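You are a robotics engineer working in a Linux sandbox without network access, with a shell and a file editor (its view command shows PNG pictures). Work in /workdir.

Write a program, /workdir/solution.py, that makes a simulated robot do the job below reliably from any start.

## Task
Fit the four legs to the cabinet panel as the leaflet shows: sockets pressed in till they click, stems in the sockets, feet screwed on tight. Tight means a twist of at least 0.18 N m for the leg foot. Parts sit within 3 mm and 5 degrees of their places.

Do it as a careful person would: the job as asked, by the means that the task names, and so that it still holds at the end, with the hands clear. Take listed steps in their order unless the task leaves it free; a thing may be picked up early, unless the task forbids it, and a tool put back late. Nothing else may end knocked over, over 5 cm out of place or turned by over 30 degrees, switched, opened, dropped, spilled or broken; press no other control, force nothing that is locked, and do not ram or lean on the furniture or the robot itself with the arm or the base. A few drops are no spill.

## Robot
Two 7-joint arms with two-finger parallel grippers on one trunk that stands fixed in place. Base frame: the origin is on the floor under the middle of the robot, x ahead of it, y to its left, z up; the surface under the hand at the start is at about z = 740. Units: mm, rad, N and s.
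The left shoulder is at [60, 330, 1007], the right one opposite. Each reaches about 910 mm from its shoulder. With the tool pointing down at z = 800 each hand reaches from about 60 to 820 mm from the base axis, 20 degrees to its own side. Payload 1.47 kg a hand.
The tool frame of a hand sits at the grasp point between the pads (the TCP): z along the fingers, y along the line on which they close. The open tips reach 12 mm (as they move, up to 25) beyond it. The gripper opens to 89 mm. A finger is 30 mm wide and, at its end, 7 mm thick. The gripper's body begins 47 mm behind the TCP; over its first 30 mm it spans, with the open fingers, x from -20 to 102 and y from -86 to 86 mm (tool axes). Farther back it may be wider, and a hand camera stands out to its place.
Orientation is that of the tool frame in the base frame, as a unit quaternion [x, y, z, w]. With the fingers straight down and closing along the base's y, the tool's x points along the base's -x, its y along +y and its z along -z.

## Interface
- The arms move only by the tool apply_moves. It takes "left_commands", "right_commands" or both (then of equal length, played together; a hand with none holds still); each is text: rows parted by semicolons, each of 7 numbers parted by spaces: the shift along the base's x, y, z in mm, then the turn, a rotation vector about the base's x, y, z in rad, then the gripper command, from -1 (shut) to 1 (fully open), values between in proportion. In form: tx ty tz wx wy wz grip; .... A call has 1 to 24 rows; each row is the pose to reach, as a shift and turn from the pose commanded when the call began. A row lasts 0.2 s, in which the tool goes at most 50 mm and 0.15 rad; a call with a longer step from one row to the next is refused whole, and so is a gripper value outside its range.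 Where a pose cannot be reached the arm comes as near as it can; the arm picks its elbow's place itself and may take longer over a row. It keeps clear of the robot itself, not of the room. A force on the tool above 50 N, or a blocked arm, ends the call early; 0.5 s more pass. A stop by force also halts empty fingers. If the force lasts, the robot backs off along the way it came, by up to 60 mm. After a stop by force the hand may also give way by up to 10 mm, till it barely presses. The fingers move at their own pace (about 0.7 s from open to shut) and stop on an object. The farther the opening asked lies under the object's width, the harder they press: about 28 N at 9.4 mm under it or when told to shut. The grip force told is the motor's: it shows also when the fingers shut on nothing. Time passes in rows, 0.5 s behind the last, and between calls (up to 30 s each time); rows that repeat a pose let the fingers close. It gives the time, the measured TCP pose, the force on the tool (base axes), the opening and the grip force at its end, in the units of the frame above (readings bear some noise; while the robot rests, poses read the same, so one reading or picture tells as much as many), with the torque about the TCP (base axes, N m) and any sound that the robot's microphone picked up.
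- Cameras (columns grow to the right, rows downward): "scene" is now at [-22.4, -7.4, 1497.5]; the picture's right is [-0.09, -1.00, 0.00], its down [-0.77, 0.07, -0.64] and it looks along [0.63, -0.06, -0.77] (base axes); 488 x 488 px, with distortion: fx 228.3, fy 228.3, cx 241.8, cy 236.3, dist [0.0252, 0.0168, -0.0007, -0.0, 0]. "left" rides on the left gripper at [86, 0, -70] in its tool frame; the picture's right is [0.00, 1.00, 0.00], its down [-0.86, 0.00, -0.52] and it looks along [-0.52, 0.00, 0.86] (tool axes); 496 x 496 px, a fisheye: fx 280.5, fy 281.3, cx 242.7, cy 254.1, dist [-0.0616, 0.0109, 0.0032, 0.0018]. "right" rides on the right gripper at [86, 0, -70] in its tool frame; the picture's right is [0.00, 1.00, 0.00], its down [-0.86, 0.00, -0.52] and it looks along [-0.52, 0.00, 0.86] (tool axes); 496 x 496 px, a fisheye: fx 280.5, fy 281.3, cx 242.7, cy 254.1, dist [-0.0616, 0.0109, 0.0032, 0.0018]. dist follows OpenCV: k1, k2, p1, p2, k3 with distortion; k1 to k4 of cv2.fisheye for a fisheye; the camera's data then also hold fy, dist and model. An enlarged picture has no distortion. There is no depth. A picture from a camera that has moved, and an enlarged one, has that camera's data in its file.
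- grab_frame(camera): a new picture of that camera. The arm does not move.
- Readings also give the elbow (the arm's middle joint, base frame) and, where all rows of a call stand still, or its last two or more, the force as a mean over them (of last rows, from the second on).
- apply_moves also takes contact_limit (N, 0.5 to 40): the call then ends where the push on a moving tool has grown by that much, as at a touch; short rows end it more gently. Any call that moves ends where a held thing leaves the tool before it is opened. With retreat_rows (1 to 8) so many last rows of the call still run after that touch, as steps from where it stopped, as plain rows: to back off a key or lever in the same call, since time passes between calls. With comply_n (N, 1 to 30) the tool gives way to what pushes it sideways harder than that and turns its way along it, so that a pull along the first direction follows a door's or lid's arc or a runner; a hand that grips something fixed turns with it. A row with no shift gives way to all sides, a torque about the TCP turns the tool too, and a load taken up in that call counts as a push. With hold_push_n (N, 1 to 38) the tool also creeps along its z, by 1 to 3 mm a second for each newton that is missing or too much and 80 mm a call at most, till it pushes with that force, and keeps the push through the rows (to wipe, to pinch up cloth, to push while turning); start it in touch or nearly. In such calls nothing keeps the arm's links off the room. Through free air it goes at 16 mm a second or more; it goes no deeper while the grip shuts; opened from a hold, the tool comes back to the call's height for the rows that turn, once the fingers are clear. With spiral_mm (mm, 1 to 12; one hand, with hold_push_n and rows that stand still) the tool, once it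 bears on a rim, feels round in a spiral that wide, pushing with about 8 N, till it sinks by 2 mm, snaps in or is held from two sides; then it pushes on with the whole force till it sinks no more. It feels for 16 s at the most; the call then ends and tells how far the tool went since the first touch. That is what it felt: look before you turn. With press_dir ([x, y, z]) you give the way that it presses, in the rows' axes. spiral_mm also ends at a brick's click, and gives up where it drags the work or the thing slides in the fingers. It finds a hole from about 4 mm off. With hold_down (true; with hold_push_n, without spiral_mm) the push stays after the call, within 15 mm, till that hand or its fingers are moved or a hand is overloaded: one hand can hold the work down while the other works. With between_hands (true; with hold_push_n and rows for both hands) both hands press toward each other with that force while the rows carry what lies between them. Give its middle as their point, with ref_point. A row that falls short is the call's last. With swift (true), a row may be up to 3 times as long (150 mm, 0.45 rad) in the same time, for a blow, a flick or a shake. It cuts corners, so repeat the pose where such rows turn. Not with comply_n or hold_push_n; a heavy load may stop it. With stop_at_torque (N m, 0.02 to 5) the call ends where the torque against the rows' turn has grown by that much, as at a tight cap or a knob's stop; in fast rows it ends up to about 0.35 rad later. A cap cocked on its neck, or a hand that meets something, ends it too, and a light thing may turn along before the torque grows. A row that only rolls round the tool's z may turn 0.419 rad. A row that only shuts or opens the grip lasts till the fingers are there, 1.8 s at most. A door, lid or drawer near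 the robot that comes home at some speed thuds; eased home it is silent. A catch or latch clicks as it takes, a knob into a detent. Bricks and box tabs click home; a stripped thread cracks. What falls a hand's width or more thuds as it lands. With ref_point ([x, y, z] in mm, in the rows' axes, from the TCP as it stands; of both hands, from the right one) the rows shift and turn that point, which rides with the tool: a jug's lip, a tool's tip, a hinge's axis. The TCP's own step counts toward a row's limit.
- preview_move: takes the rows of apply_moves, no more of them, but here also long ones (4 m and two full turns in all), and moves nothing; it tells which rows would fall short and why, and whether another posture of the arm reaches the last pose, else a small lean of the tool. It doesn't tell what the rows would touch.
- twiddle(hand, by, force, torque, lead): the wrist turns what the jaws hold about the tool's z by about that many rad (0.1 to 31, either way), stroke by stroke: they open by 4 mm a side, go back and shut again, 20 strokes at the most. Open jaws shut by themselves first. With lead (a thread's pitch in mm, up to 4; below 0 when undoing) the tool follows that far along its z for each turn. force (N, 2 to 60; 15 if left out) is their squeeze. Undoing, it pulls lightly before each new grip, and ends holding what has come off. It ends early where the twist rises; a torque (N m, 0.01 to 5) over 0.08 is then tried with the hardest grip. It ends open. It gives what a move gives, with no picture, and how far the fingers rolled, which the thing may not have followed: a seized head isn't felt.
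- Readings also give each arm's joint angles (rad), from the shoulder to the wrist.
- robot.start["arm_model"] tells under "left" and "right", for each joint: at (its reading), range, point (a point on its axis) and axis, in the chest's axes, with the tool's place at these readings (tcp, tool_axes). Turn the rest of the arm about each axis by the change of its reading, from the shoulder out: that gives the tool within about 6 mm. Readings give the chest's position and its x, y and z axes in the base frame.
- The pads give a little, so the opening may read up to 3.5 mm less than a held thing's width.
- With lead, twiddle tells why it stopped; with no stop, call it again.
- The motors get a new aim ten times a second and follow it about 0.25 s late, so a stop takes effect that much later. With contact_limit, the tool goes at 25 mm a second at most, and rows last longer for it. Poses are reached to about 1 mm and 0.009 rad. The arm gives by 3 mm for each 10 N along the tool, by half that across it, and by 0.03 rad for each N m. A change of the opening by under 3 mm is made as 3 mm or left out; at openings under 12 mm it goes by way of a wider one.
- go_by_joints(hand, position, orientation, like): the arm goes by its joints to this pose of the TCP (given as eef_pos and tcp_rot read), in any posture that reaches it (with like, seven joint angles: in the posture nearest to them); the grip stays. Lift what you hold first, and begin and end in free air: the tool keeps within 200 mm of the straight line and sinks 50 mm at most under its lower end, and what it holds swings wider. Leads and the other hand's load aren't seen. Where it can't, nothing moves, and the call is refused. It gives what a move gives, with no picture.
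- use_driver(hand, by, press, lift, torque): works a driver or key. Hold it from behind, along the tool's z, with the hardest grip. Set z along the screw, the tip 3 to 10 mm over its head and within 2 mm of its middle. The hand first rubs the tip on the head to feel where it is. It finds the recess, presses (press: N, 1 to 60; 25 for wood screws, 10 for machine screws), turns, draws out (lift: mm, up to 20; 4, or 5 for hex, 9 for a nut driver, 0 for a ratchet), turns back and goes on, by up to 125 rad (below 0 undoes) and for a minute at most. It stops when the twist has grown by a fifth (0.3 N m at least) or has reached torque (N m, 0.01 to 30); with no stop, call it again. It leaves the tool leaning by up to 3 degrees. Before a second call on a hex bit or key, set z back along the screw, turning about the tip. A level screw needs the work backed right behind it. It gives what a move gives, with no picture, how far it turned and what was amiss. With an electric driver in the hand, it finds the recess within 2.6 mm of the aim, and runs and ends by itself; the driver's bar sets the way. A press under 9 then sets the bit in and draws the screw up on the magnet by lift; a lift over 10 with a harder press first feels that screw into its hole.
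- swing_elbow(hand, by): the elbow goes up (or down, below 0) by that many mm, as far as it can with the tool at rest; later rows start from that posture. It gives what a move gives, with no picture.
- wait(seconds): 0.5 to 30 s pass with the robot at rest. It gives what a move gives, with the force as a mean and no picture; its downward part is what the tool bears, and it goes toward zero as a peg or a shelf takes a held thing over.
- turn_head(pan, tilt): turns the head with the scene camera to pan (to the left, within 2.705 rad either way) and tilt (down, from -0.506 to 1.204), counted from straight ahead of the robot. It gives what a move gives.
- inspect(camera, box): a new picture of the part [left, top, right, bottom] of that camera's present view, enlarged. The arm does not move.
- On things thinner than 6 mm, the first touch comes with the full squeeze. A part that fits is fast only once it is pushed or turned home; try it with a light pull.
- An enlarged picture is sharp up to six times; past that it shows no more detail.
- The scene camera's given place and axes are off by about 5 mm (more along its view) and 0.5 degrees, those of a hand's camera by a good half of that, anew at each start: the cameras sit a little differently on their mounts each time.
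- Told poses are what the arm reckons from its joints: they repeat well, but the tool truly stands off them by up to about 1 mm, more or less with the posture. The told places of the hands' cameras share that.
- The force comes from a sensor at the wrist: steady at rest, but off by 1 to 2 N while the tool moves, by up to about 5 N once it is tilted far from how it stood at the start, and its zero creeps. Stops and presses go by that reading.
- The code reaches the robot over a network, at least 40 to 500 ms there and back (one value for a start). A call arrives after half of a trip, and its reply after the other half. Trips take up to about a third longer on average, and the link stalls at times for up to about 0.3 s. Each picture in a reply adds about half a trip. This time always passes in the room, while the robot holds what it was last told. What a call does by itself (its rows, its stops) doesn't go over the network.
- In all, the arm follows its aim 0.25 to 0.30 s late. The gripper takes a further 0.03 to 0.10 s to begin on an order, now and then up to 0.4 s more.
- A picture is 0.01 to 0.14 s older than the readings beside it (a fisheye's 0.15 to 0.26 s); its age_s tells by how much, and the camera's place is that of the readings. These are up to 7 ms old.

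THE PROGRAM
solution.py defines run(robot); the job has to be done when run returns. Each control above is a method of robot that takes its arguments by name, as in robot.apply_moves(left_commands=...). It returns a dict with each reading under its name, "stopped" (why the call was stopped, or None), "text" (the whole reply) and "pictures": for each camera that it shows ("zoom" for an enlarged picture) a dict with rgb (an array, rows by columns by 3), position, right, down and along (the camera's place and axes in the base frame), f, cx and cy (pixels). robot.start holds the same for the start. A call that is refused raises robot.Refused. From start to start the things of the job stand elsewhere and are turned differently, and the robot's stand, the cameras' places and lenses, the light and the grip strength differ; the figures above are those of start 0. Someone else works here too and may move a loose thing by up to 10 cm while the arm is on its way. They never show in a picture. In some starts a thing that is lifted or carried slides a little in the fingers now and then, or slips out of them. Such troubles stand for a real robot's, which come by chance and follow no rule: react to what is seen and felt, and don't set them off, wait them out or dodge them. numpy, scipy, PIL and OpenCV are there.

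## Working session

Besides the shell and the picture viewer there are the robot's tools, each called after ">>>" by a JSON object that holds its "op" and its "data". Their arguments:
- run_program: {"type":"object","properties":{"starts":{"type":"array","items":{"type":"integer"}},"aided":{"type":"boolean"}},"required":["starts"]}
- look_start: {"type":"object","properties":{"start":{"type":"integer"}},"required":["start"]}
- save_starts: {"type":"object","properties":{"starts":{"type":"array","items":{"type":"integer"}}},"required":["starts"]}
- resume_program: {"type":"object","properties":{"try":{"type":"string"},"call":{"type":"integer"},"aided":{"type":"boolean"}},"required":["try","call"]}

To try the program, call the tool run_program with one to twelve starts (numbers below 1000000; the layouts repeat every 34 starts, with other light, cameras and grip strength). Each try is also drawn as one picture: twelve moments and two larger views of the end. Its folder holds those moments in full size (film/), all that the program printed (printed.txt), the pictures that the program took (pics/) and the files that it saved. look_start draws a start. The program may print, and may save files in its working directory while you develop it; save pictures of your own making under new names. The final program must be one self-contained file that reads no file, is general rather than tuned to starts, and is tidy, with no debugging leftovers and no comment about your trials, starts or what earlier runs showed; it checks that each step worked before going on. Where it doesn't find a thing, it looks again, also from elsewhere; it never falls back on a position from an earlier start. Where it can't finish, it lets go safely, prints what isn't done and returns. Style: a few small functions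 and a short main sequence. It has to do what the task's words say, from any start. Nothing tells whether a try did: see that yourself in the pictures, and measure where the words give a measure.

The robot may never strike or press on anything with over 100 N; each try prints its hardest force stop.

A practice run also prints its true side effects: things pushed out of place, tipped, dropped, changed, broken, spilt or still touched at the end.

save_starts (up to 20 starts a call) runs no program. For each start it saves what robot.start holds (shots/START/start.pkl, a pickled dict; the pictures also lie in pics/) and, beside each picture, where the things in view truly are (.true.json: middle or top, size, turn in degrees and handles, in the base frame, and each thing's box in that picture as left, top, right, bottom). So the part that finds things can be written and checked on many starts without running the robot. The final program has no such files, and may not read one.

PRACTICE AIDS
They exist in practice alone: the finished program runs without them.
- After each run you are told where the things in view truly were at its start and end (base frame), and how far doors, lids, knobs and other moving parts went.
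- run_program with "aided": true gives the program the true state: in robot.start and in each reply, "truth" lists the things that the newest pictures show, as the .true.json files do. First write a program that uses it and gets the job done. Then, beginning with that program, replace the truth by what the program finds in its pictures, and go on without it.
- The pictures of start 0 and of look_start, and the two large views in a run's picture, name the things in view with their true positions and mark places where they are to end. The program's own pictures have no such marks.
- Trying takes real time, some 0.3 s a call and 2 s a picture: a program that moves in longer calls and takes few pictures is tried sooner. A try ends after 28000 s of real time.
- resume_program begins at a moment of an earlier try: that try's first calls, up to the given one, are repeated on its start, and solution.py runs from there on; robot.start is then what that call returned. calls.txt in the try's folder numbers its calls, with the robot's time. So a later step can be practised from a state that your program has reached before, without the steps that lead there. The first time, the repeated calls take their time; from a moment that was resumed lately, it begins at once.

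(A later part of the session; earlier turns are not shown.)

```bash
cd /workdir && cat c_hand.py && cat z_dev.py && cat mk.sh
```

```text
# ---------------------------------------------------------------- a hand

BODY = [box([-40, -86, -130], [40, 86, -47]), box([0, -30, -130], [110, 30, -47]), box([-55, -55, -300], [55, 55, -130])]


def tip_reach(gap):
    """How far the fingertips reach beyond the TCP."""
    return 25.5 - 13.5 * (max(gap, 0) / 89) ** 2.5


def fingers(gap, opening):
    """The room that the fingers and their links take between two openings, as boxes in the tool's frame."""
    tip = tip_reach(gap)
    return [box([-half, side * gap / 2, low], [half, side * (opening / 2 + thick), high])
            for half, thick, low, high in ((15, 8, tip - 9, tip), (15, 14, -15, tip - 9), (19, 42, -47, -15)) for side in (1, -1)]


class Hand:
    def __init__(self, robot, name):
        self.robot, self.name, self.side = robot, name, 1 if name == "left" else -1
        self.reading, self.opening = robot.start, 89.0
        self.shoulder = np.add(robot.start["chest position"], robot.start["arm_model"][name]["point"][0])
        self.camera = Camera(robot, name)
        self.camera_seat = np.linalg.inv(self.pose) @ camera_pose(self.camera.lens)
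        self.load, self.grasp = None, None  # the held part, in the tool's frame, and how it was gripped

    def read(self, what):
        return np.array(self.reading[f"{self.name}_{what}"])

    @property
    def pose(self):
        return frame(self.read("eef_pos"), Rotation.from_quat(self.read("tcp_rot")).as_matrix())

    @property
    def held(self):
        return Part(self.load.kind, self.pose @ self.load.pose)

    @property
    def holding(self):
        return self.read("grip_force") > 8 and self.read("finger_gap") > 20

    @property
    def covers(self):
        """What the hand hides from its own camera."""
        gap = self.read("finger_gap")
        return [place(self.pose, body) for body in fingers(gap, gap) + [box([-20, -40, -60], [19, 40, -42.5])]]

    @property
    def parked(self):
        return self.pose[0, 3] < 230

    @property
    def roll(self):
        """The last joint's angle, counted about the tool's z."""
        return -self.side * self.read("joint angles")[6]

    def roll_at(self, pose):
        """About the roll that a pose needs."""
        return -heading(-local(pose, self.shoulder))

    def wrist_at(self, pose):
        """Where the forearm ends, in the tool's frame."""
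        return about_z(-self.roll_at(pose)) @ [-76, 0, 0] - UP * 247

    def slack(self, pose):
        """How much of the arm's length a pose leaves to spare."""
        return 648.8 - np.linalg.norm(local(pose, self.shoulder) - self.wrist_at(pose))

    def boxes(self, pose, gap, opening):
        """The room that the hand and wrist take at a pose, in the tool's frame."""
        return fingers(gap, opening) + BODY + [bounds(self.wrist_at(pose)[None], 55)]

    def reaches(self, pose):
        """Whether the arm can take a pose and lift from it, with the tool not nearly in line with the forearm."""
        outward = pose[:2, 2] @ (pose[:2, 3] - self.shoulder[:2]) / np.linalg.norm(pose[:2, 3] - self.shoulder[:2])
        slack = min(self.slack(pose), self.slack(raised(pose, 50)))
        return slack > 10 and abs(self.roll_at(pose)) < 2.8 and (outward < 0.35 or (slack < 45 and outward < 0.7))

    def within_reach(self, pose):
        """The pose, leaned away from the shoulder as far as the arm's length calls for."""
        away = np.cross(pose[:3, 3] - self.shoulder, UP)
        leaned = (frame(pose[:3, 3], turn(away / np.linalg.norm(away) * lean) @ pose[:3, :3]) for lean in np.arange(0, 0.7, 0.01))
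        return next((option for option in leaned if self.slack(option) > 8), pose)

    def play(self, poses, **options):
        """Goes through the poses, a row each; tells whether nothing stopped it."""
        base, grip = self.pose, np.clip(self.opening / 44.5 - 1, -1, 1)
        for first in range(0, len(poses), 24):
            rows = [[*(pose - base)[:3, 3], *Rotation.from_matrix(pose[:3, :3] @ base[:3, :3].T).as_rotvec(), grip]
                    for pose in poses[first:first + 24]]
            text = ";".join(" ".join(f"{value:.4f}" for value in row) for row in rows)
            try:
                self.reading = self.robot.apply_moves(**{self.name + "_commands": text}, **options)
            except self.robot.Refused as refusal:
                raise Trouble(f"a move of the {self.name} hand was refused: {refusal}")
            show(self, f"play {len(rows)} {options or ''}", quiet=not options)  # DEV
            if self.reading["stopped"]:
                return False
            base = poses[first + len(rows) - 1]
        return True

    def path(self, start, goal, step):
        """Rows that ease from start to goal by step mm at the most, rolling the way that the last joint allows."""
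        shift, change = (goal - start)[:3, 3], start[:3, :3].T @ goal[:3, :3]
        roll = np.arctan2(change[1, 0] - change[0, 1], change[0, 0] + change[1, 1])
        swing = Rotation.from_matrix(change @ about_z(-roll)).as_rotvec()
        if abs(roll) > 0.5:
            wanted = self.roll_at(goal) - self.roll
            roll = wanted + wrap(roll - wanted)
        rows = max(np.linalg.norm(shift) / step, np.hypot(np.linalg.norm(swing), roll) / 0.115)
        count = int(rows) + 2 if rows > 0.15 else 1
        steps = np.minimum(np.minimum(np.arange(1, count + 1), np.arange(count, 0, -1)), 2)
        return [frame(start[:3, 3] + shift * s, start[:3, :3] @ turn(swing * s) @ about_z(roll * s)) for s in np.cumsum(steps) / steps.sum()]

    def follow(self, rows, **options):
        """Goes through rows that lead through free air."""
        if not self.play(rows, **options):
            raise Trouble(f"the {self.name} hand was stopped: {self.reading['stopped']}")
        if np.abs((self.pose - rows[-1]) * [60, 60, 60, 1]).max() > 12:
            raise Trouble(f"the {self.name} hand fell short of its aim")

    def move(self, *stops, step=20):
        stops = [self.pose, *stops]
        self.follow([row for start, goal in zip(stops, stops[1:]) for row in self.path(start, goal, step)])

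    def creep(self, goal):
        """Goes to a pose among things, ready to stop at a touch, and makes good what is left of the way."""
        self.follow(self.path(self.pose, goal, 10), contact_limit=8)
        self.move(goal)

    def lifted(self, pose, height):
        return self.within_reach(raised(pose, max(height - pose[2, 3], 0)))

    def swing(self, goal, height):
        """Goes up to a height, then by the joints to a pose, which it takes with the elbow up."""
        if self.pose[2, 3] < height - 3:
            self.move(self.lifted(self.pose, height), step=40)
        like = [-self.side * heading(goal[:3, 3] - self.shoulder), 0.3, 0, 1.6, 0, 1.2, -self.side * self.roll_at(goal)]
        try:
            self.reading = self.robot.go_by_joints(hand=self.name, position=goal[:3, 3].tolist(), like=like,
                                                   orientation=Rotation.from_matrix(goal[:3, :3]).as_quat().tolist())
            show(self, "swing", quiet=True)  # DEV
        except self.robot.Refused:
            log("REFUSED swing")  # DEV
            self.move(goal, step=40)

    def travel(self, goal, height):
        """Goes up to a height, across and down to the goal."""
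        if self.parked or abs(self.read("joint angles")[2]) > 0.3:
            self.swing(self.lifted(goal, height + 40), height + 40)
            self.move(goal, step=30)
        else:
            self.move(self.lifted(self.pose, height), self.lifted(goal, height), goal, step=40)

    def park(self):
        """Goes out to the side, clear of the bench and of the scene camera's view."""
        if not self.parked:
            self.swing(frame([200, 620 * self.side, 1030], tool_axes(2.2 * self.side)), 975)

    def grip(self, opening):
        self.opening = opening
        self.play([self.pose])

    def press(self, force, seconds, **options):
        """Pushes along the fingers, giving way sideways."""
        return self.play([self.pose] * round(seconds * 5), hold_push_n=force, **(options or {"comply_n": 1.5}))

    def spin(self, angle, step, **options):
        """Turns about the tool's z, by step a row at the most."""
        angles = np.linspace(0, angle, int(abs(angle) / step) + 2)[1:]
        return self.play([self.pose @ frame(rotation=about_z(each)) for each in angles], **options)

    def look(self, points):
        self.reading = self.robot.wait(seconds=0.8)
        return self.camera.picture(self.pose @ self.camera_seat, points)


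import pickle, time, re
np.set_printoptions(precision=1, suppress=True, linewidth=200, floatmode='maxprec')
T0 = time.time()
LOG = open('log.txt', 'w', buffering=1); JLOG = open('joints.txt', 'w', buffering=1)
DEV = dict(truth=[], n=0, t=0, calls=0, data=[], drop={}, drops=0)
def log(*a):
    print(f"[{DEV['calls']} {DEV['t']:.0f}s]", *[round(float(x), 2) if isinstance(x, (float, np.floating)) else x for x in a], file=LOG)
def show(h, tag='', quiet=False):
    r = h.reading; n = h.name
    extra = [l.split('; the commanded')[0][:150] for l in r['text'].split('\n') if not l.startswith(('left_', 'right_', 'left j', 'right j', 'chest', 'head', 't:', 'truth', 'stops so far'))]
    print(DEV['calls'], n[0], np.round(r[n + '_eef_pos']), np.array2string(np.array(r[n + '_joint angles']), precision=2), r[n + '_elbow'], file=JLOG)
    if quiet and not extra and not r['stopped']: return
    R = h.pose[:3, :3] @ np.diag([-1, 1, -1])
    log('  .' if not (quiet and (extra or r['stopped'])) else '  !', tag, n[0], r[n + '_eef_pos'], 'ypr', Rotation.from_matrix(R).as_euler('ZYX', degrees=True).round(1), 'roll %.2f' % h.roll, 'F', r[n + '_contact_force'], 'M', r[n + '_moment'], 'gap', r[n + '_finger_gap'], r[n + '_grip_force'], extra or '')
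def pack(v): return dict(image=np.clip(v.image, 0, 255).astype(np.uint8), pose=v.pose, focus=v.focus, centre=v.centre)
def tilt_of(p): return np.degrees(np.arccos(np.clip(p.pose[2, 2], -1, 1)))
def near_truth(part):
    ts = [t for t in DEV['truth'] if part.kind in t['name'] and 'leaflet' not in t['name']]
    if not ts: return ''
    t = min(ts, key=lambda t: np.linalg.norm(part.middle - t['centre']))
    return f"err {part.middle - t['centre']} true tilt {t['tilt']}"
def keep(name, **d):
    DEV['n'] += 1
    pickle.dump(dict(d, truth=DEV['truth']), open(f"d{DEV['n']:03d}_{name}.pkl", 'wb'))
def state(bench): return dict(panel=bench.panel, leaflet=bench.leaflet.pose, legs=[{k: p.pose for k, p in leg.items()} for leg in bench.legs], loose=[(p.kind, p.pose, True) for p in bench.loose])
def log_fit(tag, sights, before, find, hand=None):
    seen, share = find.part, find.share
    keep(tag.strip('?') + '_' + seen.kind, sights=[(pack(v), c) for v, c in sights], before=before.pose, seen=seen.pose, kind=seen.kind, hand=hand.pose if hand else None)
    log('  ' if tag != 'slid?' else '  !', tag, DEV['n'], seen.kind, seen.middle, 'moved', seen.middle - before.middle, 'tilt %.1f' % tilt_of(seen), 'share %.2f score %.1f' % (share, find.score), near_truth(seen))
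def log_examine(bench, sights, plans, point, best):
    seen = best.part
    keep('examine_' + seen.kind, sights=[(pack(v), c) for v, c in sights], plans=[dict(image=p.image.astype(np.int8), pose=p.pose, focus=p.focus, centre=p.centre) for p in plans], point=point, seen=seen.pose, kind=seen.kind, **state(bench))
    log('EXAMINE', DEV['n'], seen.kind, seen.middle, 'moved', seen.middle - point, 'tilt %.1f' % tilt_of(seen), 'share %.2f score %.0f' % (best.share, best.score), near_truth(seen))
def log_grip(hand, part, grip):
    a = grip.pose[:3, :3].T @ part.pose[:3, 2]
    log('   grip lean %.0f slope %.0f pitch %.0f roll %.1f gap %d/%d slack %.0f' % (np.degrees(np.arccos(min(-grip.pose[2, 2], 1))), np.degrees(np.arcsin(grip.pose[2, 1])), np.degrees(np.arctan2(a[0], -a[2])), hand.roll_at(grip.pose), grip.gap, grip.opening, hand.slack(grip.pose)), 'tips at', local(part.pose, place(grip.pose, UP * tip_reach(grip.gap))))
def log_search(bench, view):
    keep('search', view=pack(view), **state(bench)); log('SEARCH', DEV['n'])
def log_survey(bench, plan):
    keep('survey', view=pack(plan), **state(bench))
    log('SURVEY', DEV['n'], 'loose', len(bench.loose), 'all', len(bench.parts),
        '| unknown:', [(t['name'][4:7], t['centre'], t['tilt']) for t in DEV['truth'] if 'leaflet' not in t['name'] and min([99] + [np.linalg.norm(p.middle - t['centre']) for p in bench.parts]) > 6] or '')
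def log_end(bench):
    bench.scene.robot.grab_frame(camera='scene')
    log('END', f'{time.time() - T0:.0f} s real', 'fitted', len(bench.parts) - len(bench.loose))
class Spy:
    def __init__(self, robot): self.robot = robot
    def __getattr__(self, name):
        f = getattr(self.robot, name)
        if name in ('start', 'Refused'): return f
        def call(**k):
            DEV['calls'] += 1
            r = f(**k)
            DEV['t'] = r.get('t', DEV['t'])
            if r.get('pictures'): DEV['truth'] = r.get('truth', [])
            return r
        return call
real_run = run
def run(robot):
    DEV['rng'] = np.random.default_rng(int(abs(np.sum(robot.start['pictures']['scene']['rgb'][::7, ::7].astype(int)))) + DEV.get('seed', 0))
    real_run(Spy(robot))
real_follow = Hand.follow
def follow(self, rows, **options):
    """practice only: opens the fingers on the way, to try the recovery"""
    if self.load and not options and len(rows) > 8 and DEV['drop'].get(self.load.kind, 0) > 0 and DEV['rng'].random() < DEV.get('chance', 0.5):
        DEV['drop'][self.load.kind] -= 1
        k = int(min(DEV['rng'].uniform(3, len(rows) * 1.2), len(rows)))
        self.play(rows[:k]); log('TEST DROP', self.load.kind, self.held.middle, k, len(rows))
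        self.opening = 80; self.play((rows[k:] + rows[-1:])[:3]); self.grip(80)
        raise Trouble('test drop')
    return real_follow(self, rows, **options)
Hand.follow = follow
#!/bin/sh
# mk.sh: dev build (with optional extra file); mk.sh final: the clean program
if [ "$1" = final ]; then cat a_geo.py b_vis.py c_hand.py d_job.py | grep -v '# DEV$' > solution.py
else cat a_geo.py b_vis.py c_hand.py d_job.py z_dev.py $1 > solution.py; fi
python3 -c "import ast;ast.parse(open('solution.py').read())" && wc -l solution.py
```

```bash
cd /workdir && sed -n 1,300p d_job.py
```

```text
# ---------------------------------------------------------------- what is known of the bench

class Bench:
    def __init__(self, robot):
        self.hands = [Hand(robot, "left"), Hand(robot, "right")]
        self.scene = Camera(robot, "scene")
        self.eye = camera_pose(self.scene.lens)
        self.panel, self.leaflet, self.loose = None, None, []
        self.legs = [{} for _ in CORNERS]
        self.grips_tried = []

    @property
    def parts(self):
        return self.loose + [part for leg in self.legs for part in leg.values()]

    @property
    def safe_height(self):
        """Where an empty hand passes over everything."""
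        return max([TABLE + HEIGHT["stem"]] + [part.points[:, 2].max() for part in self.parts]) + 45

    def lacking(self, kind):
        return [corner for corner, leg in enumerate(self.legs) if kind not in leg]

    def seat(self, corner, kind):
        """Where a part of that kind belongs."""
        return self.panel @ frame(CORNERS[corner] + UP * SEAT[kind], about_z(np.pi / 2))

    def obstacles(self, but=None):
        return np.vstack([part.points for part in self.parts + [self.leaflet] if part is not but] + [place(self.panel, FIXTURE_EDGES)])

    def clearance(self, pose, boxes, obstacles):
        """The least room, up to 15 mm, round boxes that ride with the tool."""
        corners, points = np.vstack(boxes), local(pose, obstacles)
        points = points[((points > corners.min(0) - 15) & (points < corners.max(0) + 15)).all(1)]
        corners = local(self.panel, place(pose, corners))
        return min([corners[:, 2].min() + PANEL - TABLE, distance_to(SLAB, corners).min(), distance_to(FIXTURE[1], corners).min()]
                   + [distance_to(each, points).min(initial=15) for each in boxes])

    def park(self, but=None):
        for hand in self.hands:
            if hand is not but:
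                hand.park()

    def travel(self, hand, goal):
        self.park(but=hand)
        hand.travel(goal, self.safe_height)

    def carry(self, hand, goal):
        """Takes the held part to a pose, as low as the things on the way allow, with room for it to slide."""
        obstacles, gap = self.obstacles(), hand.read("finger_gap")
        way, needed = [hand.pose] + hand.path(hand.pose, goal, 15), []
        for pose in way:
            boxes = hand.boxes(pose, gap, gap) + [bounds(np.vstack([body, body + UP * 7])) for body in hand.load.bodies]
            levels = np.arange(min(hand.pose[2, 3], goal[2, 3]), 1100, 4)
            needed.append(next((z for z in levels if self.clearance(raised(pose, z - pose[2, 3]), boxes, obstacles) > 11), 1100))
        needed[0], needed[-1] = max(needed[0], way[0][2, 3]), max(needed[-1], goal[2, 3])
        rows_apart = np.abs(np.subtract.outer(range(len(way)), range(len(way))))
        heights = (needed - 14 * np.maximum(rows_apart - 1, 0)).max(1)
        rows = [hand.within_reach(raised(pose, z - pose[2, 3])) for pose, z in zip(way, heights)]
        hand.follow(hand.path(hand.pose, rows[0], 20) + rows[1:] + hand.path(rows[-1], goal, 15))


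def find_panel(bench):
    """Looks for the panel's holes where the head points, then to both sides; returns the picture that shows them."""
    ahead = bench.eye[:3, 3] + bench.eye[:3, 2] * 640 / bench.eye[0, 2]
    for x, y in ((0, 0), (0, 200), (0, -200), (120, 0), (0, 400), (0, -400)):
        middle = np.array([ahead[0] + x, ahead[1] + y, PANEL])
        view = bench.scene.picture(bench.eye, middle + box([-180, -260, 0], [180, 260, 0]))
        bench.panel = panel_from(holes_in(view, middle, (200, 280), 0.8))
        if bench.panel is not None:
            return view
    raise Trouble("the panel was not found")


def calibrate_hand(bench, hand):
    """Views the nearer holes from four sides; returns the panel's pose as this hand finds it."""
    own = place(bench.panel, CORNERS[CORNERS[:, 1] * hand.side > 0])
    middle, views = own.mean(0) - [40, 0, 0], []
    for around, height in ((1.0, 180), (2.4, 115), (3.8, 180), (5.2, 180)):
        axes = tool_axes(heading(middle - hand.shoulder) + hand.side * around)
        bench.travel(hand, hand.within_reach(frame(middle + UP * height, axes)))
        views.append(hand.look(np.vstack([box(corner - [30, 50, 0], corner + [30, 50, 0]) for corner in own])))
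    return calibrate(hand.camera, views, bench.panel, 30, 0.35)


def take_bearings(bench):
    """Finds the panel, and how each of the three cameras truly sits."""
    bench.park()
    view = find_panel(bench)
    left, right = [calibrate_hand(bench, hand) for hand in bench.hands]
    bench.panel = frame((left + right)[:3, 3] / 2, about_z(heading((left + right)[:3, 0])))
    calibrate(bench.scene, [view], bench.panel, 0.01, 0.8)


def shows(bench, plan, evidence, part):
    """Whether a plan shows a part where it is thought to be."""
    others = [other for other in bench.parts if other is not part]
    seen, share = fit_outline([(plan, covers_of(plan, part.middle, bench.panel, others))], part, LEVEL)
    return share > 0.6 and np.linalg.norm(seen.middle - part.middle) < 4 and np.mean(evidence[paint(plan, part.bodies)] > 0) > 0.7


def at_corners(bench):
    """The next part of each leg as it would stand if it were let go over its place: all the way in, or just started."""
    return [Part(kind, raised(bench.seat(corner, kind), lift)) for corner, leg in enumerate(bench.legs)
            for kind in list(SEAT)[len(leg):len(leg) + 1] for lift in (0, DEPTH[kind] - 2)]


def go_over(bench, point, height, around=0.0):
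    """Takes the nearer hand over a point to look down on it."""
    hand = min(bench.hands, key=lambda each: np.linalg.norm(point - each.shoulder))
    away = heading(point - hand.shoulder)
    back = about_z(away) @ [max(np.linalg.norm((point - hand.shoulder)[:2]) - 620, 20), 0, 0]
    hand.opening = 89
    bench.travel(hand, hand.within_reach(frame([*(point - back)[:2], height], tool_axes(away + np.pi + around))))
    return hand


def examine(bench, point):
    """Views the place round a point from three sides, and adds the further part that lies there; tells whether there is one."""
    sights, plans = [], []
    for around in (-1.4, 0, 1.4):
        hand = go_over(bench, point, max(bench.safe_height, point[2] + 110) + 25, around)
        view = hand.look(bounds(point[None], [85, 85, 20]))
        sights.append((view, hand.covers + covers_of(view, point, bench.panel, bench.parts)))
        plans.append(mosaic([hand.look(bounds(point[None], [210, 210, 0]))], bench.panel))
        plans[-1].image = plastic_in(plans[-1], bench.panel, bench.leaflet, bench.parts) * ~paint(plans[-1], hand.covers, 2)
    started = [part for part in at_corners(bench) if np.linalg.norm(part.middle - point) < 80]
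    best = max(pose_from(sights, plans, kind, point, [part for part in started if part.kind == kind]) for kind in missing_kinds(bench.parts))
    log_examine(bench, sights, plans, point, best)  # DEV
    if best.share < 0.68 or best.score < 1200:
        return False
    bench.loose.append(best.part.straightened() if best.part.upright else best.part)
    return True


def add_parts(bench, plan, blanks):
    """Examines the places where a plan shows plastic that is not accounted for; blanks are those that held nothing."""
    most = len(blanks) + 3
    while missing_kinds(bench.parts) and len(blanks) < most:
        evidence = plastic_in(plan, bench.panel, bench.leaflet, bench.loose)
        doubtful = [part for part in at_corners(bench) if shows(bench, plan, evidence, part)]
        doubtful += [find.part for find in find_parts(plan, bench.panel, bench.leaflet, bench.parts, 0.35)]
        points = [part.middle for part in doubtful if all(np.linalg.norm(part.middle - blank) > 30 for blank in blanks)]
        if not points:
            return
        if not examine(bench, points[0]):
            blanks.append(points[0])


def survey(bench):
    """Finds the leaflet and the loose parts with the scene camera, and what that does not show with the hands' cameras."""
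    bench.park()
    thirds = [place(bench.panel, box([-215, y - 220, -30], [340, y + 220, 70])) for y in (-410, 0, 410)]
    plan, blanks = mosaic([bench.scene.picture(bench.eye, third) for third in thirds], bench.panel), []
    if not bench.leaflet:
        bench.leaflet = find_leaflet(plan, bench.panel)
        bench.loose = [find.part for find in find_parts(plan, bench.panel, bench.leaflet, [], 0.6) if find.part.upright and find.share > 0.8]
    evidence = plastic_in(plan, bench.panel, bench.leaflet)
    bench.loose = [part for part in bench.loose if shows(bench, plan, evidence, part)]
    log_survey(bench, plan)  # DEV
    add_parts(bench, plan, blanks)
    for x, y in product((90, -100), (0, -330, 330)):
        if missing_kinds(bench.parts):
            middle = place(bench.panel, [x, y, -30])
            view = go_over(bench, middle, TABLE + 310).look(middle + box([-140, -240, 0], [150, 240, 0]))
            log_search(bench, view)  # DEV
            add_parts(bench, mosaic([view], bench.panel), blanks)


# ---------------------------------------------------------------- choosing a move

Grip = namedtuple("Grip", "pose gap opening")  # the tool's pose, and the width between the fingers when shut and open
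SECTIONS = {"socket": [(22, 42), (13, 46), (13, 72)], "stem": [(65, 34), (50, 34)], "foot": [(24, 52), (9, 36), (4, 36)]}  # height, width
FITTING_BITE = {"socket": 4, "stem": 19, "foot": 18}  # how far the tips pass the first section when a part is taken to be fitted


def ways_to_set_down(load, gap):
    """The tool's pitches at which a held part meets a level surface before the hand does, each with the part's tilt, the least first.

    A stem that cannot be stood up is laid flat."""
    upright = np.arctan2(load.pose[0, 2], -load.pose[2, 2])
    tilts = np.array((0, 0.12, np.pi / 2, np.pi) if load.kind == "stem" else np.arange(0, 3.2, 0.1))
    pitches = upright - np.copysign(tilts, upright)
    ups = np.array([np.sin(pitches), 0 * pitches, -np.cos(pitches)])
    room = (np.vstack(fingers(gap, gap) + BODY) @ ups).min(0) - (np.vstack(load.bodies) @ ups).min(0)
    return np.c_[pitches, tilts][(room > 1) & (np.abs(pitches) < 1.35)]


def cost_of_setting_down(load, gap):
    """Least where a part is left upright; more where it takes a second move to stand it up, most where it stays upside down."""
    return min((np.interp(tilt, (0, 0.12, 0.35, 1.35, 1.6, 3.2), (0, 2, 20, 26, 40, 70)) + 25 * max(pitch - 1.05, 0)
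                for pitch, tilt in ways_to_set_down(load, gap)[:4]), default=100)


def grips_on(part, for_fitting):
    """Grips across a part's axis, each with what speaks against it. To be fitted, a part is taken along its axis."""
    kind, yaws = part.kind, np.arange(24) * np.pi / 12
    if kind == "socket":
        yaws = yaws[6::12] if for_fitting else yaws[::3]
    elif not part.upright:
        yaws += heading(part.pose[2, :2])
    holds = [(SECTIONS[kind][0], FITTING_BITE[kind])] if for_fitting else list(product(SECTIONS[kind], (18, 12, 8, 4)))
    for yaw, pitch in product(yaws, [0] if for_fitting else np.arange(-28, 28) * np.pi / 28):
        axes = part.pose[:3, :3] @ tool_axes(yaw, pitch)
        for (height, gap), bite in holds if axes[2, 2] < -0.65 and abs(axes[2, 1]) < 0.5 else ():
            pose = frame(place(part.pose, UP * height) - axes[:, 2] * (tip_reach(gap) - bite), axes)
            awkward = 8 * np.arccos(min(-axes[2, 2], 1)) + 3 * abs(pitch) + 10 * abs(axes[2, 1])
            loose = 0.2 * abs((height - HEIGHT[kind] / 2) * np.sin(pitch)) - 0.5 * bite
            later = cost_of_setting_down(Part(kind, np.linalg.inv(pose) @ part.pose), gap)
            for spare in (22, 9):
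                yield Grip(pose, gap, min(gap + spare, 89)), awkward + loose + later - 0.25 * spare


def closes_on(grip, points):
    """Whether the fingers meet a part at the width meant, with the hand's body clear of it."""
    points = local(grip.pose, points)
    between = points[(np.abs(points[:, 0]) < 16) & (points[:, 2] < tip_reach(grip.gap) + 1.5), 1]
    return abs(2 * np.abs(between).max(initial=0) - grip.gap) < 2 and min(distance_to(body, points).min() for body in BODY) > 4


def backed_off(pose):
    return pose @ frame(-UP * 54)


def best_grip(bench, hand, part, for_fitting):
    """The cost of the best grip that is in reach and has room, and that grip; or None. One tried before costs more."""
    obstacles, own, best = bench.obstacles(but=part), part.points, None
    options = [(fault + abs(hand.roll_at(grip.pose)), grip) for grip, fault in grips_on(part, for_fitting)]
    for fault, grip in sorted(options, key=lambda option: option[0]):
        if best and fault > best[0]:
            break
        stops = (grip.pose, backed_off(grip.pose))
        if hand.reaches(grip.pose) and closes_on(grip, own):
            room = min(bench.clearance(stop, hand.boxes(grip.pose, grip.gap, grip.opening), obstacles) for stop in stops)
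            cost = fault + 8 - min(room, 8) + 5 * sum(np.abs((grip.pose - other) * [25, 25, 25, 1]).max() < 8 for other in bench.grips_tried)
            if room > 1.5 and (not best or cost < best[0]):
                best = cost, grip
    return best


def corners_for(bench, hand, kind):
    """The corners lacking that kind which a hand can work at; first those that the other one is farthest from."""
    def slacks(corner):
        pose = frame(bench.seat(corner, "foot")[:3, 3] + UP * 45, tool_axes(0))
        return hand.slack(pose), max(each.slack(pose) for each in bench.hands if each is not hand)

    return sorted((corner for corner in bench.lacking(kind) if slacks(corner)[0] > min(slacks(corner)[1], 20)), key=lambda corner: slacks(corner)[1])


def choose_move(bench, kind):
    """The hand and the part to go on with, and whether it can fit that part at once.

    Parts on the panel come first; where none of the kind can be gripped, a neighbour is moved out of the way."""
    parts = [part for part in bench.loose if part.kind == kind]
    on_panel = [part for part in parts if beyond_panel(bench.panel, part.middle) < 10]
    neighbours = [other for other in bench.loose if other.kind != kind and any(np.linalg.norm(other.middle - part.middle) < 100 for part in parts)]
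    for group, for_fitting in [*product((on_panel, parts), (True, False)), (neighbours, False)]:
        pairs = [(hand, part) for hand, part in product(bench.hands, group) if not for_fitting or (part.upright and corners_for(bench, hand, kind))]
        moves = [(hand, part, best[0] + beyond_panel(bench.panel, part.middle) / 30)
                 for hand, part in pairs if (best := best_grip(bench, hand, part, for_fitting))]
        if moves:
            choice = [hand for hand, _, _ in moves].count
            return *min(moves, key=lambda move: (choice(move[0]) * for_fitting, move[2]))[:2], for_fitting
    raise Trouble(f"no {kind} can be gripped" if parts else f"no further {kind} was found")


def free_spots(bench, hand, taker):
    """Level places to set a part down on, the best first: roomy, near, and within reach of the hand that takes it next."""
    others = np.array([part.middle for part in bench.loose] + list(place(bench.panel, CORNERS)))[:, :2]
    spots = []
    for x, y in product(range(-120, 121, 20), range(-500, 501, 20)):
        spot = place(bench.panel, [x, y, 0])
        edge, room = beyond_panel(bench.panel, spot), np.linalg.norm(others - spot[:2], axis=1).min()
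        spot[2] = level_at(bench.panel, spot)
        giving, taking = (each.slack(frame(spot + UP * 130, tool_axes(0))) for each in (hand, taker))
        if not -45 < edge < 80 and room > 65 and taking > 20:
            way = np.linalg.norm(spot - hand.pose[:3, 3])
            spots.append((min(room, 110) + min(giving, 20) / 2 + min(taking, 40) / 2 - abs(x) / 5 - way / 12, spot))
    return [spot for _, spot in sorted(spots, key=lambda each: -each[0])]


def resting_pose(bench, hand):
    """A pose of the tool that sets the held part down on a free spot: upright, or else turned so that it can be gripped again."""
    kind, obstacles = hand.load.kind, bench.obstacles()
    for least_room, (pitch, tilt) in product((8, 1), ways_to_set_down(hand.load, hand.grasp.gap)):
        takers = [each for each in [hand, *bench.hands] if corners_for(bench, each, kind) and tilt < 0.3]
        for spot in free_spots(bench, hand, (takers + [hand])[0])[:60]:
            poses = []
            for yaw in np.arange(24) * np.pi / 12:
                axes = tool_axes(yaw, pitch)
                pose = frame(spot - [*(axes @ hand.load.middle)[:2], (np.vstack(hand.load.bodies) @ axes[2]).min()], axes)
                if hand.reaches(pose) and hand.slack(backed_off(pose)) > 0 and (tilt < 0.3 or hand.reaches(frame(pose[:3, 3], tool_axes(yaw)))):
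                    poses.append(pose)
            for pose in sorted(poses, key=lambda each: abs(hand.roll_at(each)) + abs(hand.roll_at(each) - hand.roll)):
                boxes = hand.boxes(pose, hand.grasp.gap, hand.grasp.opening)
                if all(bench.clearance(raised(stop, 8), boxes, obstacles) > least_room for stop in (pose, backed_off(pose))):
                    return pose
    raise Trouble(f"there is no free spot to set the {kind} down")
```

```bash
cd /workdir && sed -n 300,600p d_job.py
```

```text
    raise Trouble(f"there is no free spot to set the {kind} down")


# ---------------------------------------------------------------- taking and setting down

def look_closely(bench, hand, part):
    """Measures a loose part's pose anew with the hand's camera."""
    view = hand.look(bounds(part.points, [25, 25, 0]))
    sights = [(view, hand.covers + covers_of(view, part.middle, bench.panel, bench.parts))]
    guesses = [Part(part.kind, frame(shift) @ part.pose) for shift in [(0, 0, 0), *prism(ring(8, 4), 0)]]
    seen = best_fit(sights, guesses, LEVEL, 6)
    log_fit("loose", sights, part, seen)  # DEV
    if seen.share < 0.65:
        raise Trouble(f"the {part.kind} is not as it was")
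    part.pose = seen.part.pose


def pick_up(bench, hand, part, for_fitting):
    first = best_grip(bench, hand, part, for_fitting)[1]
    hand.opening = 89
    try:
        bench.travel(hand, hand.lifted(raised(backed_off(first.pose), 46), bench.safe_height - 30))
        bench.loose.remove(part)
        look_closely(bench, hand, part)
        best = best_grip(bench, hand, part, for_fitting)
    finally:
        bench.grips_tried.append(first.pose)
    if not best:
        raise Trouble(f"there is no room to grip the {part.kind}")
    hand.grasp = grip = best[1]
    log_grip(hand, part, grip)  # DEV
    hand.opening = grip.opening
    hand.move(hand.within_reach(frame(hand.pose[:3, 3], grip.pose[:3, :3])), backed_off(grip.pose))
    hand.creep(grip.pose)
    hand.grip(0)
    show(hand, "gripped")  # DEV
    if not hand.holding or not -6 < hand.read("finger_gap") - grip.gap < 4:
        raise Trouble(f"the grip missed the {part.kind}")
    hand.load = Part(part.kind, np.linalg.inv(hand.pose) @ part.pose)


def slides_of(load):
    """The ways in which a held part may have slid between the pads; one held crosswise may also have swung."""
    crosswise = abs(load.pose[2, 2]) < 0.95
    angles = (-0.8, -0.5, -0.2, 0, 0.2, 0.5, 0.8) if crosswise else (-0.15, 0, 0.15)
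    swings = [frame(UP * 12, turn([0, angle, 0])) @ frame(-UP * 12) for angle in angles]
    return [frame([x, 0, z]) @ swing @ load.pose for x, z, swing in product(range(-24 if crosswise else -8, 9, 8), (-3, 6, 15, 24), swings)]


def measure_load(hand, view):
    """Measures how the held part lies in the fingers; tells whether that is still straight enough to fit it."""
    sights, held, axes = [(view, hand.covers)], hand.held, hand.pose[:3, :3]
    if not hand.holding:
        raise Trouble(f"the {held.kind} has slipped out of the fingers")
    seen = best_fit(sights, [held], [2, 2, 2, 0, 0, 0.1], 3, axes)
    log_fit("held", sights, held, seen, hand)  # DEV
    if seen.share < 0.87:
        slid = best_fit(sights, [Part(held.kind, hand.pose @ slide) for slide in slides_of(hand.load)], [6, 2, 6, 0, 0.15, 0.1], 5, axes)
        log_fit("slid?", sights, held, slid, hand)  # DEV
        seen = slid if slid > seen and slid.share > seen.share + 0.1 else seen
    if seen.share > 0.6:
        hand.load.pose = np.linalg.inv(hand.pose) @ seen.part.pose
    return seen.share > 0.6 and np.hypot(*hand.load.pose[:2, 3]) < 4 and hand.load.pose[2, 2] < -np.cos(0.04)


def let_go(hand):
    """Opens the fingers and draws them back, clear of the part."""
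    hand.grip(hand.grasp.opening)
    hand.load = hand.grasp = None
    hand.move(hand.within_reach(backed_off(hand.pose)), hand.within_reach(raised(backed_off(hand.pose), 16)))


def set_down(bench, hand):
    """Sets the held part down on a free spot, by touch."""
    for _ in range(3):
        axis = hand.load.pose[:3, 2]
        bench.carry(hand, raised(resting_pose(bench, hand), 19))
        measure_load(hand, hand.look(bounds(hand.held.points, 20)))
        if hand.load.pose[:3, 2] @ axis > np.cos(0.07):
            break
    if hand.play([raised(hand.pose, -step) for step in range(2, 47, 2)], contact_limit=2.5) or not hand.holding:
        raise Trouble(f"the {hand.load.kind} did not come to stand")
    part = hand.held
    show(hand, "set down")  # DEV
    let_go(hand)
    if part.pose[2, 2] > 0.98:
        part = part.straightened()
        part.pose[2, 3] = level_at(bench.panel, part.middle)
        bench.loose.append(part)
    elif not examine(bench, part.middle):
        raise Trouble(f"the {part.kind} has rolled away")


# ---------------------------------------------------------------- fitting

def measure_seat(bench, hand, view, corner):
    """The pose that the held part is to have, from the holes or the part that it goes into."""
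    kind = hand.load.kind
    seat = bench.seat(corner, kind)
    if kind == "socket":
        spots, numbers = match_holes(holes_in(view, place(bench.panel, CORNERS[corner]), (30, 50), 0.2), bench.panel)
        found, shift = len(numbers) >= 2, (spots - place(bench.panel, HOLES[numbers])).sum(0) / max(len(numbers), 1)
        log("   holes", numbers, shift)  # DEV
    else:
        *lower, below = bench.legs[corner].values()
        sights = [(view, hand.covers + hand.held.bodies + [part.bodies[1] for part in lower])]
        seen, share = fit_outline(sights, below, [3, 3, 0, 0, 0, 0], 4)
        log_fit("seat", sights, below, Find(0, share, seen))  # DEV
        found, shift = share > 0.55, (seen.pose - seat)[:3, 3] * [1, 1, 0]
    if not found:
        raise Trouble(f"the place for the {kind} was not seen")
    return frame(shift) @ seat


def tool_over(hand, seat):
    """The pose of the tool, fingers down, that puts the held part at its seat with the wrist well within its range."""
    yaw = heading(seat[:3, 3] - hand.shoulder) + np.pi
    yaw += wrap(heading(seat[:3, 0]) - heading(tool_axes(yaw) @ hand.load.pose[:3, 0]), SYMMETRY[hand.load.kind])
    return frame(seat[:3, 3] - tool_axes(yaw) @ hand.load.pose[:3, 3], tool_axes(yaw))


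def line_up(bench, hand, corner):
    """Brings the held part to just over its place; returns its pose when fitted."""
    kind = hand.load.kind
    seat = bench.seat(corner, kind)
    bench.carry(hand, hand.within_reach(raised(tool_over(hand, seat), DEPTH[kind] + 50)))
    view = hand.look(np.vstack([bounds(hand.held.points, [8, 8, 0]), place(seat, box([-42, -30, -SEAT[kind] * 0.4], [42, 30, DEPTH[kind]]))]))
    if not measure_load(hand, view):
        raise Trouble(f"the {kind} has slid in the fingers")
    seat = measure_seat(bench, hand, view, corner)
    goal = raised(tool_over(hand, seat), DEPTH[kind] + 3)
    hand.move(hand.within_reach(raised(goal, 12)))
    hand.creep(goal)
    show(hand, "lined up")  # DEV
    return seat


def proud(hand, seat):
    """How far the held part stands above its seat."""
    return (hand.held.pose - seat)[2, 3]


def start_in(hand, seat, force):
    """Lowers the held part into its place with a light push, and feels round if it bears on the rim."""
    on_rim = DEPTH[hand.load.kind] - 0.7
    hand.press(force, 2.6)
    log("   started", proud(hand, seat))  # DEV
    if proud(hand, seat) > on_rim:
        hand.press(force + 2, 1, spiral_mm=3)
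    if proud(hand, seat) > on_rim:
        raise Trouble(f"the {hand.load.kind} did not go in")


def press_socket(hand, seat):
    """Presses harder and harder until the socket clicks."""
    for force in (18, 28, 38):
        if "snap" not in hand.reading["text"]:
            hand.press(force, 3)
    hand.press(1, 2.4)


def insert_stem(hand, seat):
    for force in (20, 34):
        if proud(hand, seat) > 1.5:
            hand.press(force, 2.4)
    hand.press(1, 1.6)


def regrip(hand):
    """Lets go of the foot, turns the wrist back and takes the foot again."""
    hand.press(1, 0.8)
    hand.grip(hand.grasp.gap + 14)
    hand.spin(-2.85 - hand.roll, 0.41)
    hand.grip(0)


def tighten(hand, zero):
    """Turns on in small steps; tells whether the twist, read at rest, has come well over the 0.18 N m asked."""
    for _ in range(14):
        hand.spin(0.035, 0.1)
        show(hand, "tighten")  # DEV
        if hand.read("moment")[2] - zero > 0.255:
            return True
    return False


def screw_foot(hand, seat):
    zero = hand.read("moment")[2]
    for _ in range(14):
        if hand.roll > 2.0:
            regrip(hand)
        if not hand.spin(min(2.6 - hand.roll, 5.7), 0.24, hold_push_n=4, stop_at_torque=0.11) and tighten(hand, zero):
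            return
    raise Trouble("the foot did not come tight")


def sits_home(bench, hand, part):
    """Whether the hand's camera shows a fitted part at the height of its seat."""
    view = hand.look(bounds(part.points, [15, 15, 0]))
    sights = [(view, hand.covers)]
    seen = best_fit(sights, [Part(part.kind, raised(part.pose, lift)) for lift in (0, 5, 12)], [0.3, 0.3, 8, 0, 0, 0], 4)
    log_fit("home?", sights, part, seen)  # DEV
    return seen.share > 0.5 and abs((seen.part.pose - part.pose)[2, 3]) < 2.5


def fit(bench, hand):
    """Fits the held part: where it stands if it is started at a corner already, or else at the next corner of this hand."""
    kind = hand.load.kind
    offsets = {corner: (hand.held.pose - bench.seat(corner, kind))[:3, 3] for corner in bench.lacking(kind)}
    started = [corner for corner, offset in offsets.items() if np.hypot(*offset[:2]) < 3 and offset[2] < DEPTH[kind] - 1.5]
    corner = (started + corners_for(bench, hand, kind))[0]
    seat = frame(offsets[corner] * [1, 1, 0]) @ bench.seat(corner, kind) if started else line_up(bench, hand, corner)
    start_in(hand, seat, {"socket": 10, "stem": 8, "foot": 5}[kind])
    try:
        {"socket": press_socket, "stem": insert_stem, "foot": screw_foot}[kind](hand, seat)
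        log("   proud", proud(hand, seat))  # DEV
    finally:
        let_go(hand)
    if not sits_home(bench, hand, Part(kind, seat)):
        raise Trouble(f"the {kind} did not go home")
    bench.legs[corner][kind] = Part(kind, seat)


def move_one(bench, kind):
    """Fits one more part of a kind, or sets one down so that it can be fitted: more upright, or in reach of the right hand."""
    hand, part, for_fitting = choose_move(bench, kind)
    log("MOVE", hand.name, part.kind, part.middle, "fit" if for_fitting else "relay")  # DEV
    pick_up(bench, hand, part, for_fitting)
    if for_fitting:
        fit(bench, hand)
    else:
        set_down(bench, hand)


def free_hands(bench):
    """After a trouble: sets down a part that is still held, and opens the fingers."""
    for hand in bench.hands:
        if hand.load and hand.holding:
            set_down(bench, hand)
        elif hand.grasp:
            let_go(hand)


def fit_all(bench, kind):
    """Fits the four parts of a kind, and looks at the bench anew whenever a step has not worked."""
    for _ in range(10):
        try:
            free_hands(bench)
            survey(bench)
            for _ in range(16):
                move_one(bench, kind)
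                if not bench.lacking(kind):
                    return
        except Trouble as trouble:
            log("TROUBLE", trouble)  # DEV
            print(f"Trying again: {trouble}.")
    raise Trouble(f"a {kind} could not be brought to its place")


def withdraw(bench):
    """Sets down whatever is held and takes both hands clear."""
    for _ in range(3):
        try:
            free_hands(bench)
            return bench.park()
        except Trouble as trouble:
            print(f"The hands are not clear yet: {trouble}.")


def run(robot):
    bench = Bench(robot)
    try:
        take_bearings(bench)
        for kind in SEAT:
            fit_all(bench, kind)
    except Trouble as trouble:
        print(f"Not done: {trouble}. Still to fit:", ", ".join(f"{len(bench.lacking(kind))} x {kind}" for kind in SEAT))
    withdraw(bench)
    log_end(bench)  # DEV
```

```bash
cd /workdir && cat ev.sh lg.sh off.py tmp/ed.py tmp/drop1.py tmp/v4.py tmp/v8.py; ls runs | tail -20; df -h . | tail -1
```

```text
#!/bin/sh
# ev.sh RUN starts...: only the odd events
r=$1; shift
for s in "$@"; do d=runs/${r}_start$s; echo "== $d $(grep -c 'TEST DROP' $d/log.txt) drops; $(tail -n 1 $d/log.txt)"
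grep 'TROUBLE\|EXAMINE\|SEARCH\|  ! \|REFUSED\|NUDGE' $d/log.txt | grep -v 'TROUBLE test\|heard: thud' | awk '/EXAMINE/{ if ($0 ~ /share (0\.[89]|1\.)/) next } /slid\?/{ if ($0 ~ /moved \[ *-?[0-2]\.[0-9]* +-?[0-2]\.[0-9]* +-?[0-2]\.[0-9]* *\]/) next } {print}' | cut -c1-${W:-175} | head -${N:-12}; done
#!/bin/sh
# lg.sh RUN [level]: compact logs. level 0: events; 1: also fits
for d in runs/$1*; do echo "== $d $(tail -n 3 $d/printed.txt | cut -c1-200)"
if [ "${2:-0}" = 0 ]; then grep -v '^\[[^]]*\]    \?[^ !]' $d/log.txt | grep -v 'calibrate\|MOVE.*fit$' | cut -c1-${3:-230}; else grep -v '^\[[^]]*\]   \. ' $d/log.txt | cut -c1-${3:-200}; fi; done
# offline access to the program's code
import pickle, glob, sys, time, numpy as np, cv2
from PIL import Image
np.set_printoptions(precision=1, suppress=True, linewidth=200)
def log(*a): pass
def show(*a, **k): pass
def log_fit(*a): pass
log_examine=log_survey=log_search=log_grip=log_fit
for _f in ('a_geo.py', 'b_vis.py', 'c_hand.py', 'd_job.py'): exec(compile(open('/workdir/' + _f).read(), _f, 'exec'))
def unpack(v): return View(v['image'].astype(np.float32), v['pose'], v['focus'], v['centre'])
def load(f): return pickle.load(open(f, 'rb'))
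def draw(view, parts, covers=(), gamma=0.6, colours=((255, 0, 0), (0, 255, 0), (255, 255, 0), (0, 200, 255))):
    im = (255 * (np.clip(view.image, 0, 255) / 255) ** gamma).astype(np.uint8).copy()
    for k, p in enumerate(parts):
        pts, _ = silhouette(view, p.bodies, covers)
        for q in view.pixels(pts): cv2.circle(im, (int(round(q[0])), int(round(q[1]))), 1, colours[k % len(colours)], -1)
    return im
def sheet(ims, out='/workdir/tmp/m.png', cols=4, size=380):
    ims = [cv2.resize(i, (size, int(size * i.shape[0] / i.shape[1])), interpolation=cv2.INTER_AREA) for i in ims]
    h = max(i.shape[0] for i in ims); rows = (len(ims) + cols - 1) // cols
    M = np.zeros((rows * h, cols * size, 3), np.uint8)
    for k, i in enumerate(ims): M[k // cols * h:k // cols * h + i.shape[0], k % cols * size:(k % cols + 1) * size] = i
    Image.fromarray(M).save(out)
def sub(f, old, new, count=1):
    s=open(f).read()
    assert s.count(old)>=1, (f, old[:60])
    open(f,'w').write(s.replace(old,new,count))
def between(f, start, end, new):
    s=open(f).read()
    i=s.index(start); j=s.index(end,i) if end else len(s)
    open(f,'w').write(s[:i]+new+s[j:])
DEV['drop']={'socket':2,'stem':2,'foot':2}; DEV['chance']=0.4; DEV['seed']=2
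import sys; sys.path.insert(0,'/workdir')
from off import *
ims=[]
for a in sys.argv[1:]:
    r,n=a.split(':')
    f=glob.glob(f'/workdir/runs/{r}/d{int(n):03d}_*')[0]; d=load(f)
    for v,c in d['sights']:
        ims.append(draw(unpack(v),[Part(d['kind'],d['seen'])],c))
sheet(ims,cols=6,size=330)
import sys; sys.path.insert(0,'/workdir')
from off import *
from multiprocessing import Pool
cv2.setNumThreads(1)
def one(f):
    d=load(f); kind=d['kind']; held=Part(kind,d['before'])
    v,cs=d['sights'][0]
    ref=box([-20,-40,-60],[19,40,-42.5])
    if d.get('hand') is not None: pose=d['hand']
    else:
        ax=np.array([cs[0][4]-cs[0][0],cs[0][2]-cs[0][0],cs[0][1]-cs[0][0]]).T; ax/=np.linalg.norm(ax,axis=0)
        mid=(cs[4].mean(0)+cs[5].mean(0))/2; pose=frame(mid+ax[:,2]*31,ax)
    sights=[(unpack(v),cs[:6]+[place(pose,ref)])]
    loadp=Part(kind,np.linalg.inv(pose)@held.pose); t0=time.process_time()
    s0=best_fit(sights,[held],[2,2,2,0,0,0.1],3,pose[:3,:3])
    s1=best_fit(sights,[Part(kind,pose@s) for s in slides_of(loadp)],[6,2,6,0,0.15,0.1],5,pose[:3,:3])
    ts=[t for t in d['truth'] if kind in t['name'] and 'leaflet' not in t['name']]
    t=min(ts,key=lambda t:np.linalg.norm(held.middle-t['centre'])) if ts else dict(centre=[0,0,0],tilt=0)
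    tl=lambda p:np.degrees(np.arccos(np.clip(p.pose[2,2],-1,1)))
    p=(s1 if s1>s0 and s1.share>s0.share+0.1 and s0.share<0.87 else s0).part
    e=np.linalg.norm(p.middle-t['centre']); bad=e>3 or abs(tl(p)-t['tilt'])>3
    return f"{'BAD' if bad else '   '} {f[14:]:32s} tight {s0.share:.2f}/{s0.score:.1f} wide {s1.share:.2f}/{s1.score:.1f} true move {(t['centre']-held.middle)@pose[:3,:3]} tilt {tl(held):.0f}->{t['tilt']} | err {e:.1f} tilt {tl(p):.0f} wide err {np.linalg.norm(s1.part.middle-t['centre']):.1f}",(draw(sights[0][0],[p],sights[0][1]) if bad else None)
with Pool(2) as p: R=p.map(one,sorted(glob.glob('/workdir/runs/'+(sys.argv[1] if sys.argv[1:] else '02[01]')+'*/d*_slid_*')),1)
print('\n'.join(r[0] for r in R))
ims=[r[1] for r in R if r[1] is not None]
if ims: sheet(ims[:24],cols=6,size=320)
021_start15
021_start17
021_start2
021_start3
021_start4
021_start6
021_start7
021_start8
022_start0
022_start1
022_start10
022_start13
022_start16
022_start18
022_start2
022_start4
022_start5
022_start6
022_start7
022_start9
/dev/vda        252G  5.7G   76G   7% /
```

```bash
cd /workdir && grep -n 'TROUBLE\|slid?' runs/022_start9/log.txt | cut -c1-220 | head -30; tail -n 8 runs/022_start9/printed.txt | cut -c1-300
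```

```text
11:[48 91s] TROUBLE test drop
20:[81 154s] TROUBLE test drop
99:[221 414s] TROUBLE test drop
108:[257 478s] TROUBLE test drop
163:[533 1042s] TROUBLE no further stem was found
204:[655 1289s]   ! slid? 69 stem [544.9 238.9 898.8] moved [ 5.3 -1.6  3.6] tilt 10.9 share 0.76 score 5.0 err [-10.1   6.9  45.8] true tilt 6
205:[655 1289s] TROUBLE the stem has slid in the fingers
206:[656 1293s] TROUBLE the left hand fell short of its aim
208:[657 1295s] TROUBLE the left hand was stopped: stopped in row 7 (left hand): the force on the tool passed its limit at 55 N (the readings are from after the stop); the commanded pose is now the measured one
209:[658 1297s] TROUBLE the left hand fell short of its aim
211:[659 1299s] TROUBLE the left hand was stopped: stopped in row 6 (left hand): the force on the tool passed its limit at 55 N (the readings are from after the stop); the commanded pose is now the measured one
212:[660 1301s] TROUBLE the left hand fell short of its aim
214:[661 1303s] TROUBLE the left hand was stopped: stopped in row 6 (left hand): the force on the tool passed its limit at 55 N (the readings are from after the stop); the commanded pose is now the measured one
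Trying again: the left hand fell short of its aim.
Trying again: the left hand was stopped: stopped in row 6 (left hand): the force on the tool passed its limit at 55 N (the readings are from after the stop); the commanded pose is now the measured one.
Trying again: the left hand fell short of its aim.
Trying again: the left hand was stopped: stopped in row 6 (left hand): the force on the tool passed its limit at 55 N (the readings are from after the stop); the commanded pose is now the measured one.
Not done: a stem could not be brought to its place. Still to fit: 0 x socket, 1 x stem, 4 x foot
The hands are not clear yet: the left hand fell short of its aim.
The hands are not clear yet: the left hand was stopped: stopped in row 6 (left hand): the force on the tool passed its limit at 54 N (the readings are from after the stop); the commanded pose is now the measured one.
The hands are not clear yet: the left hand fell short of its aim.
```

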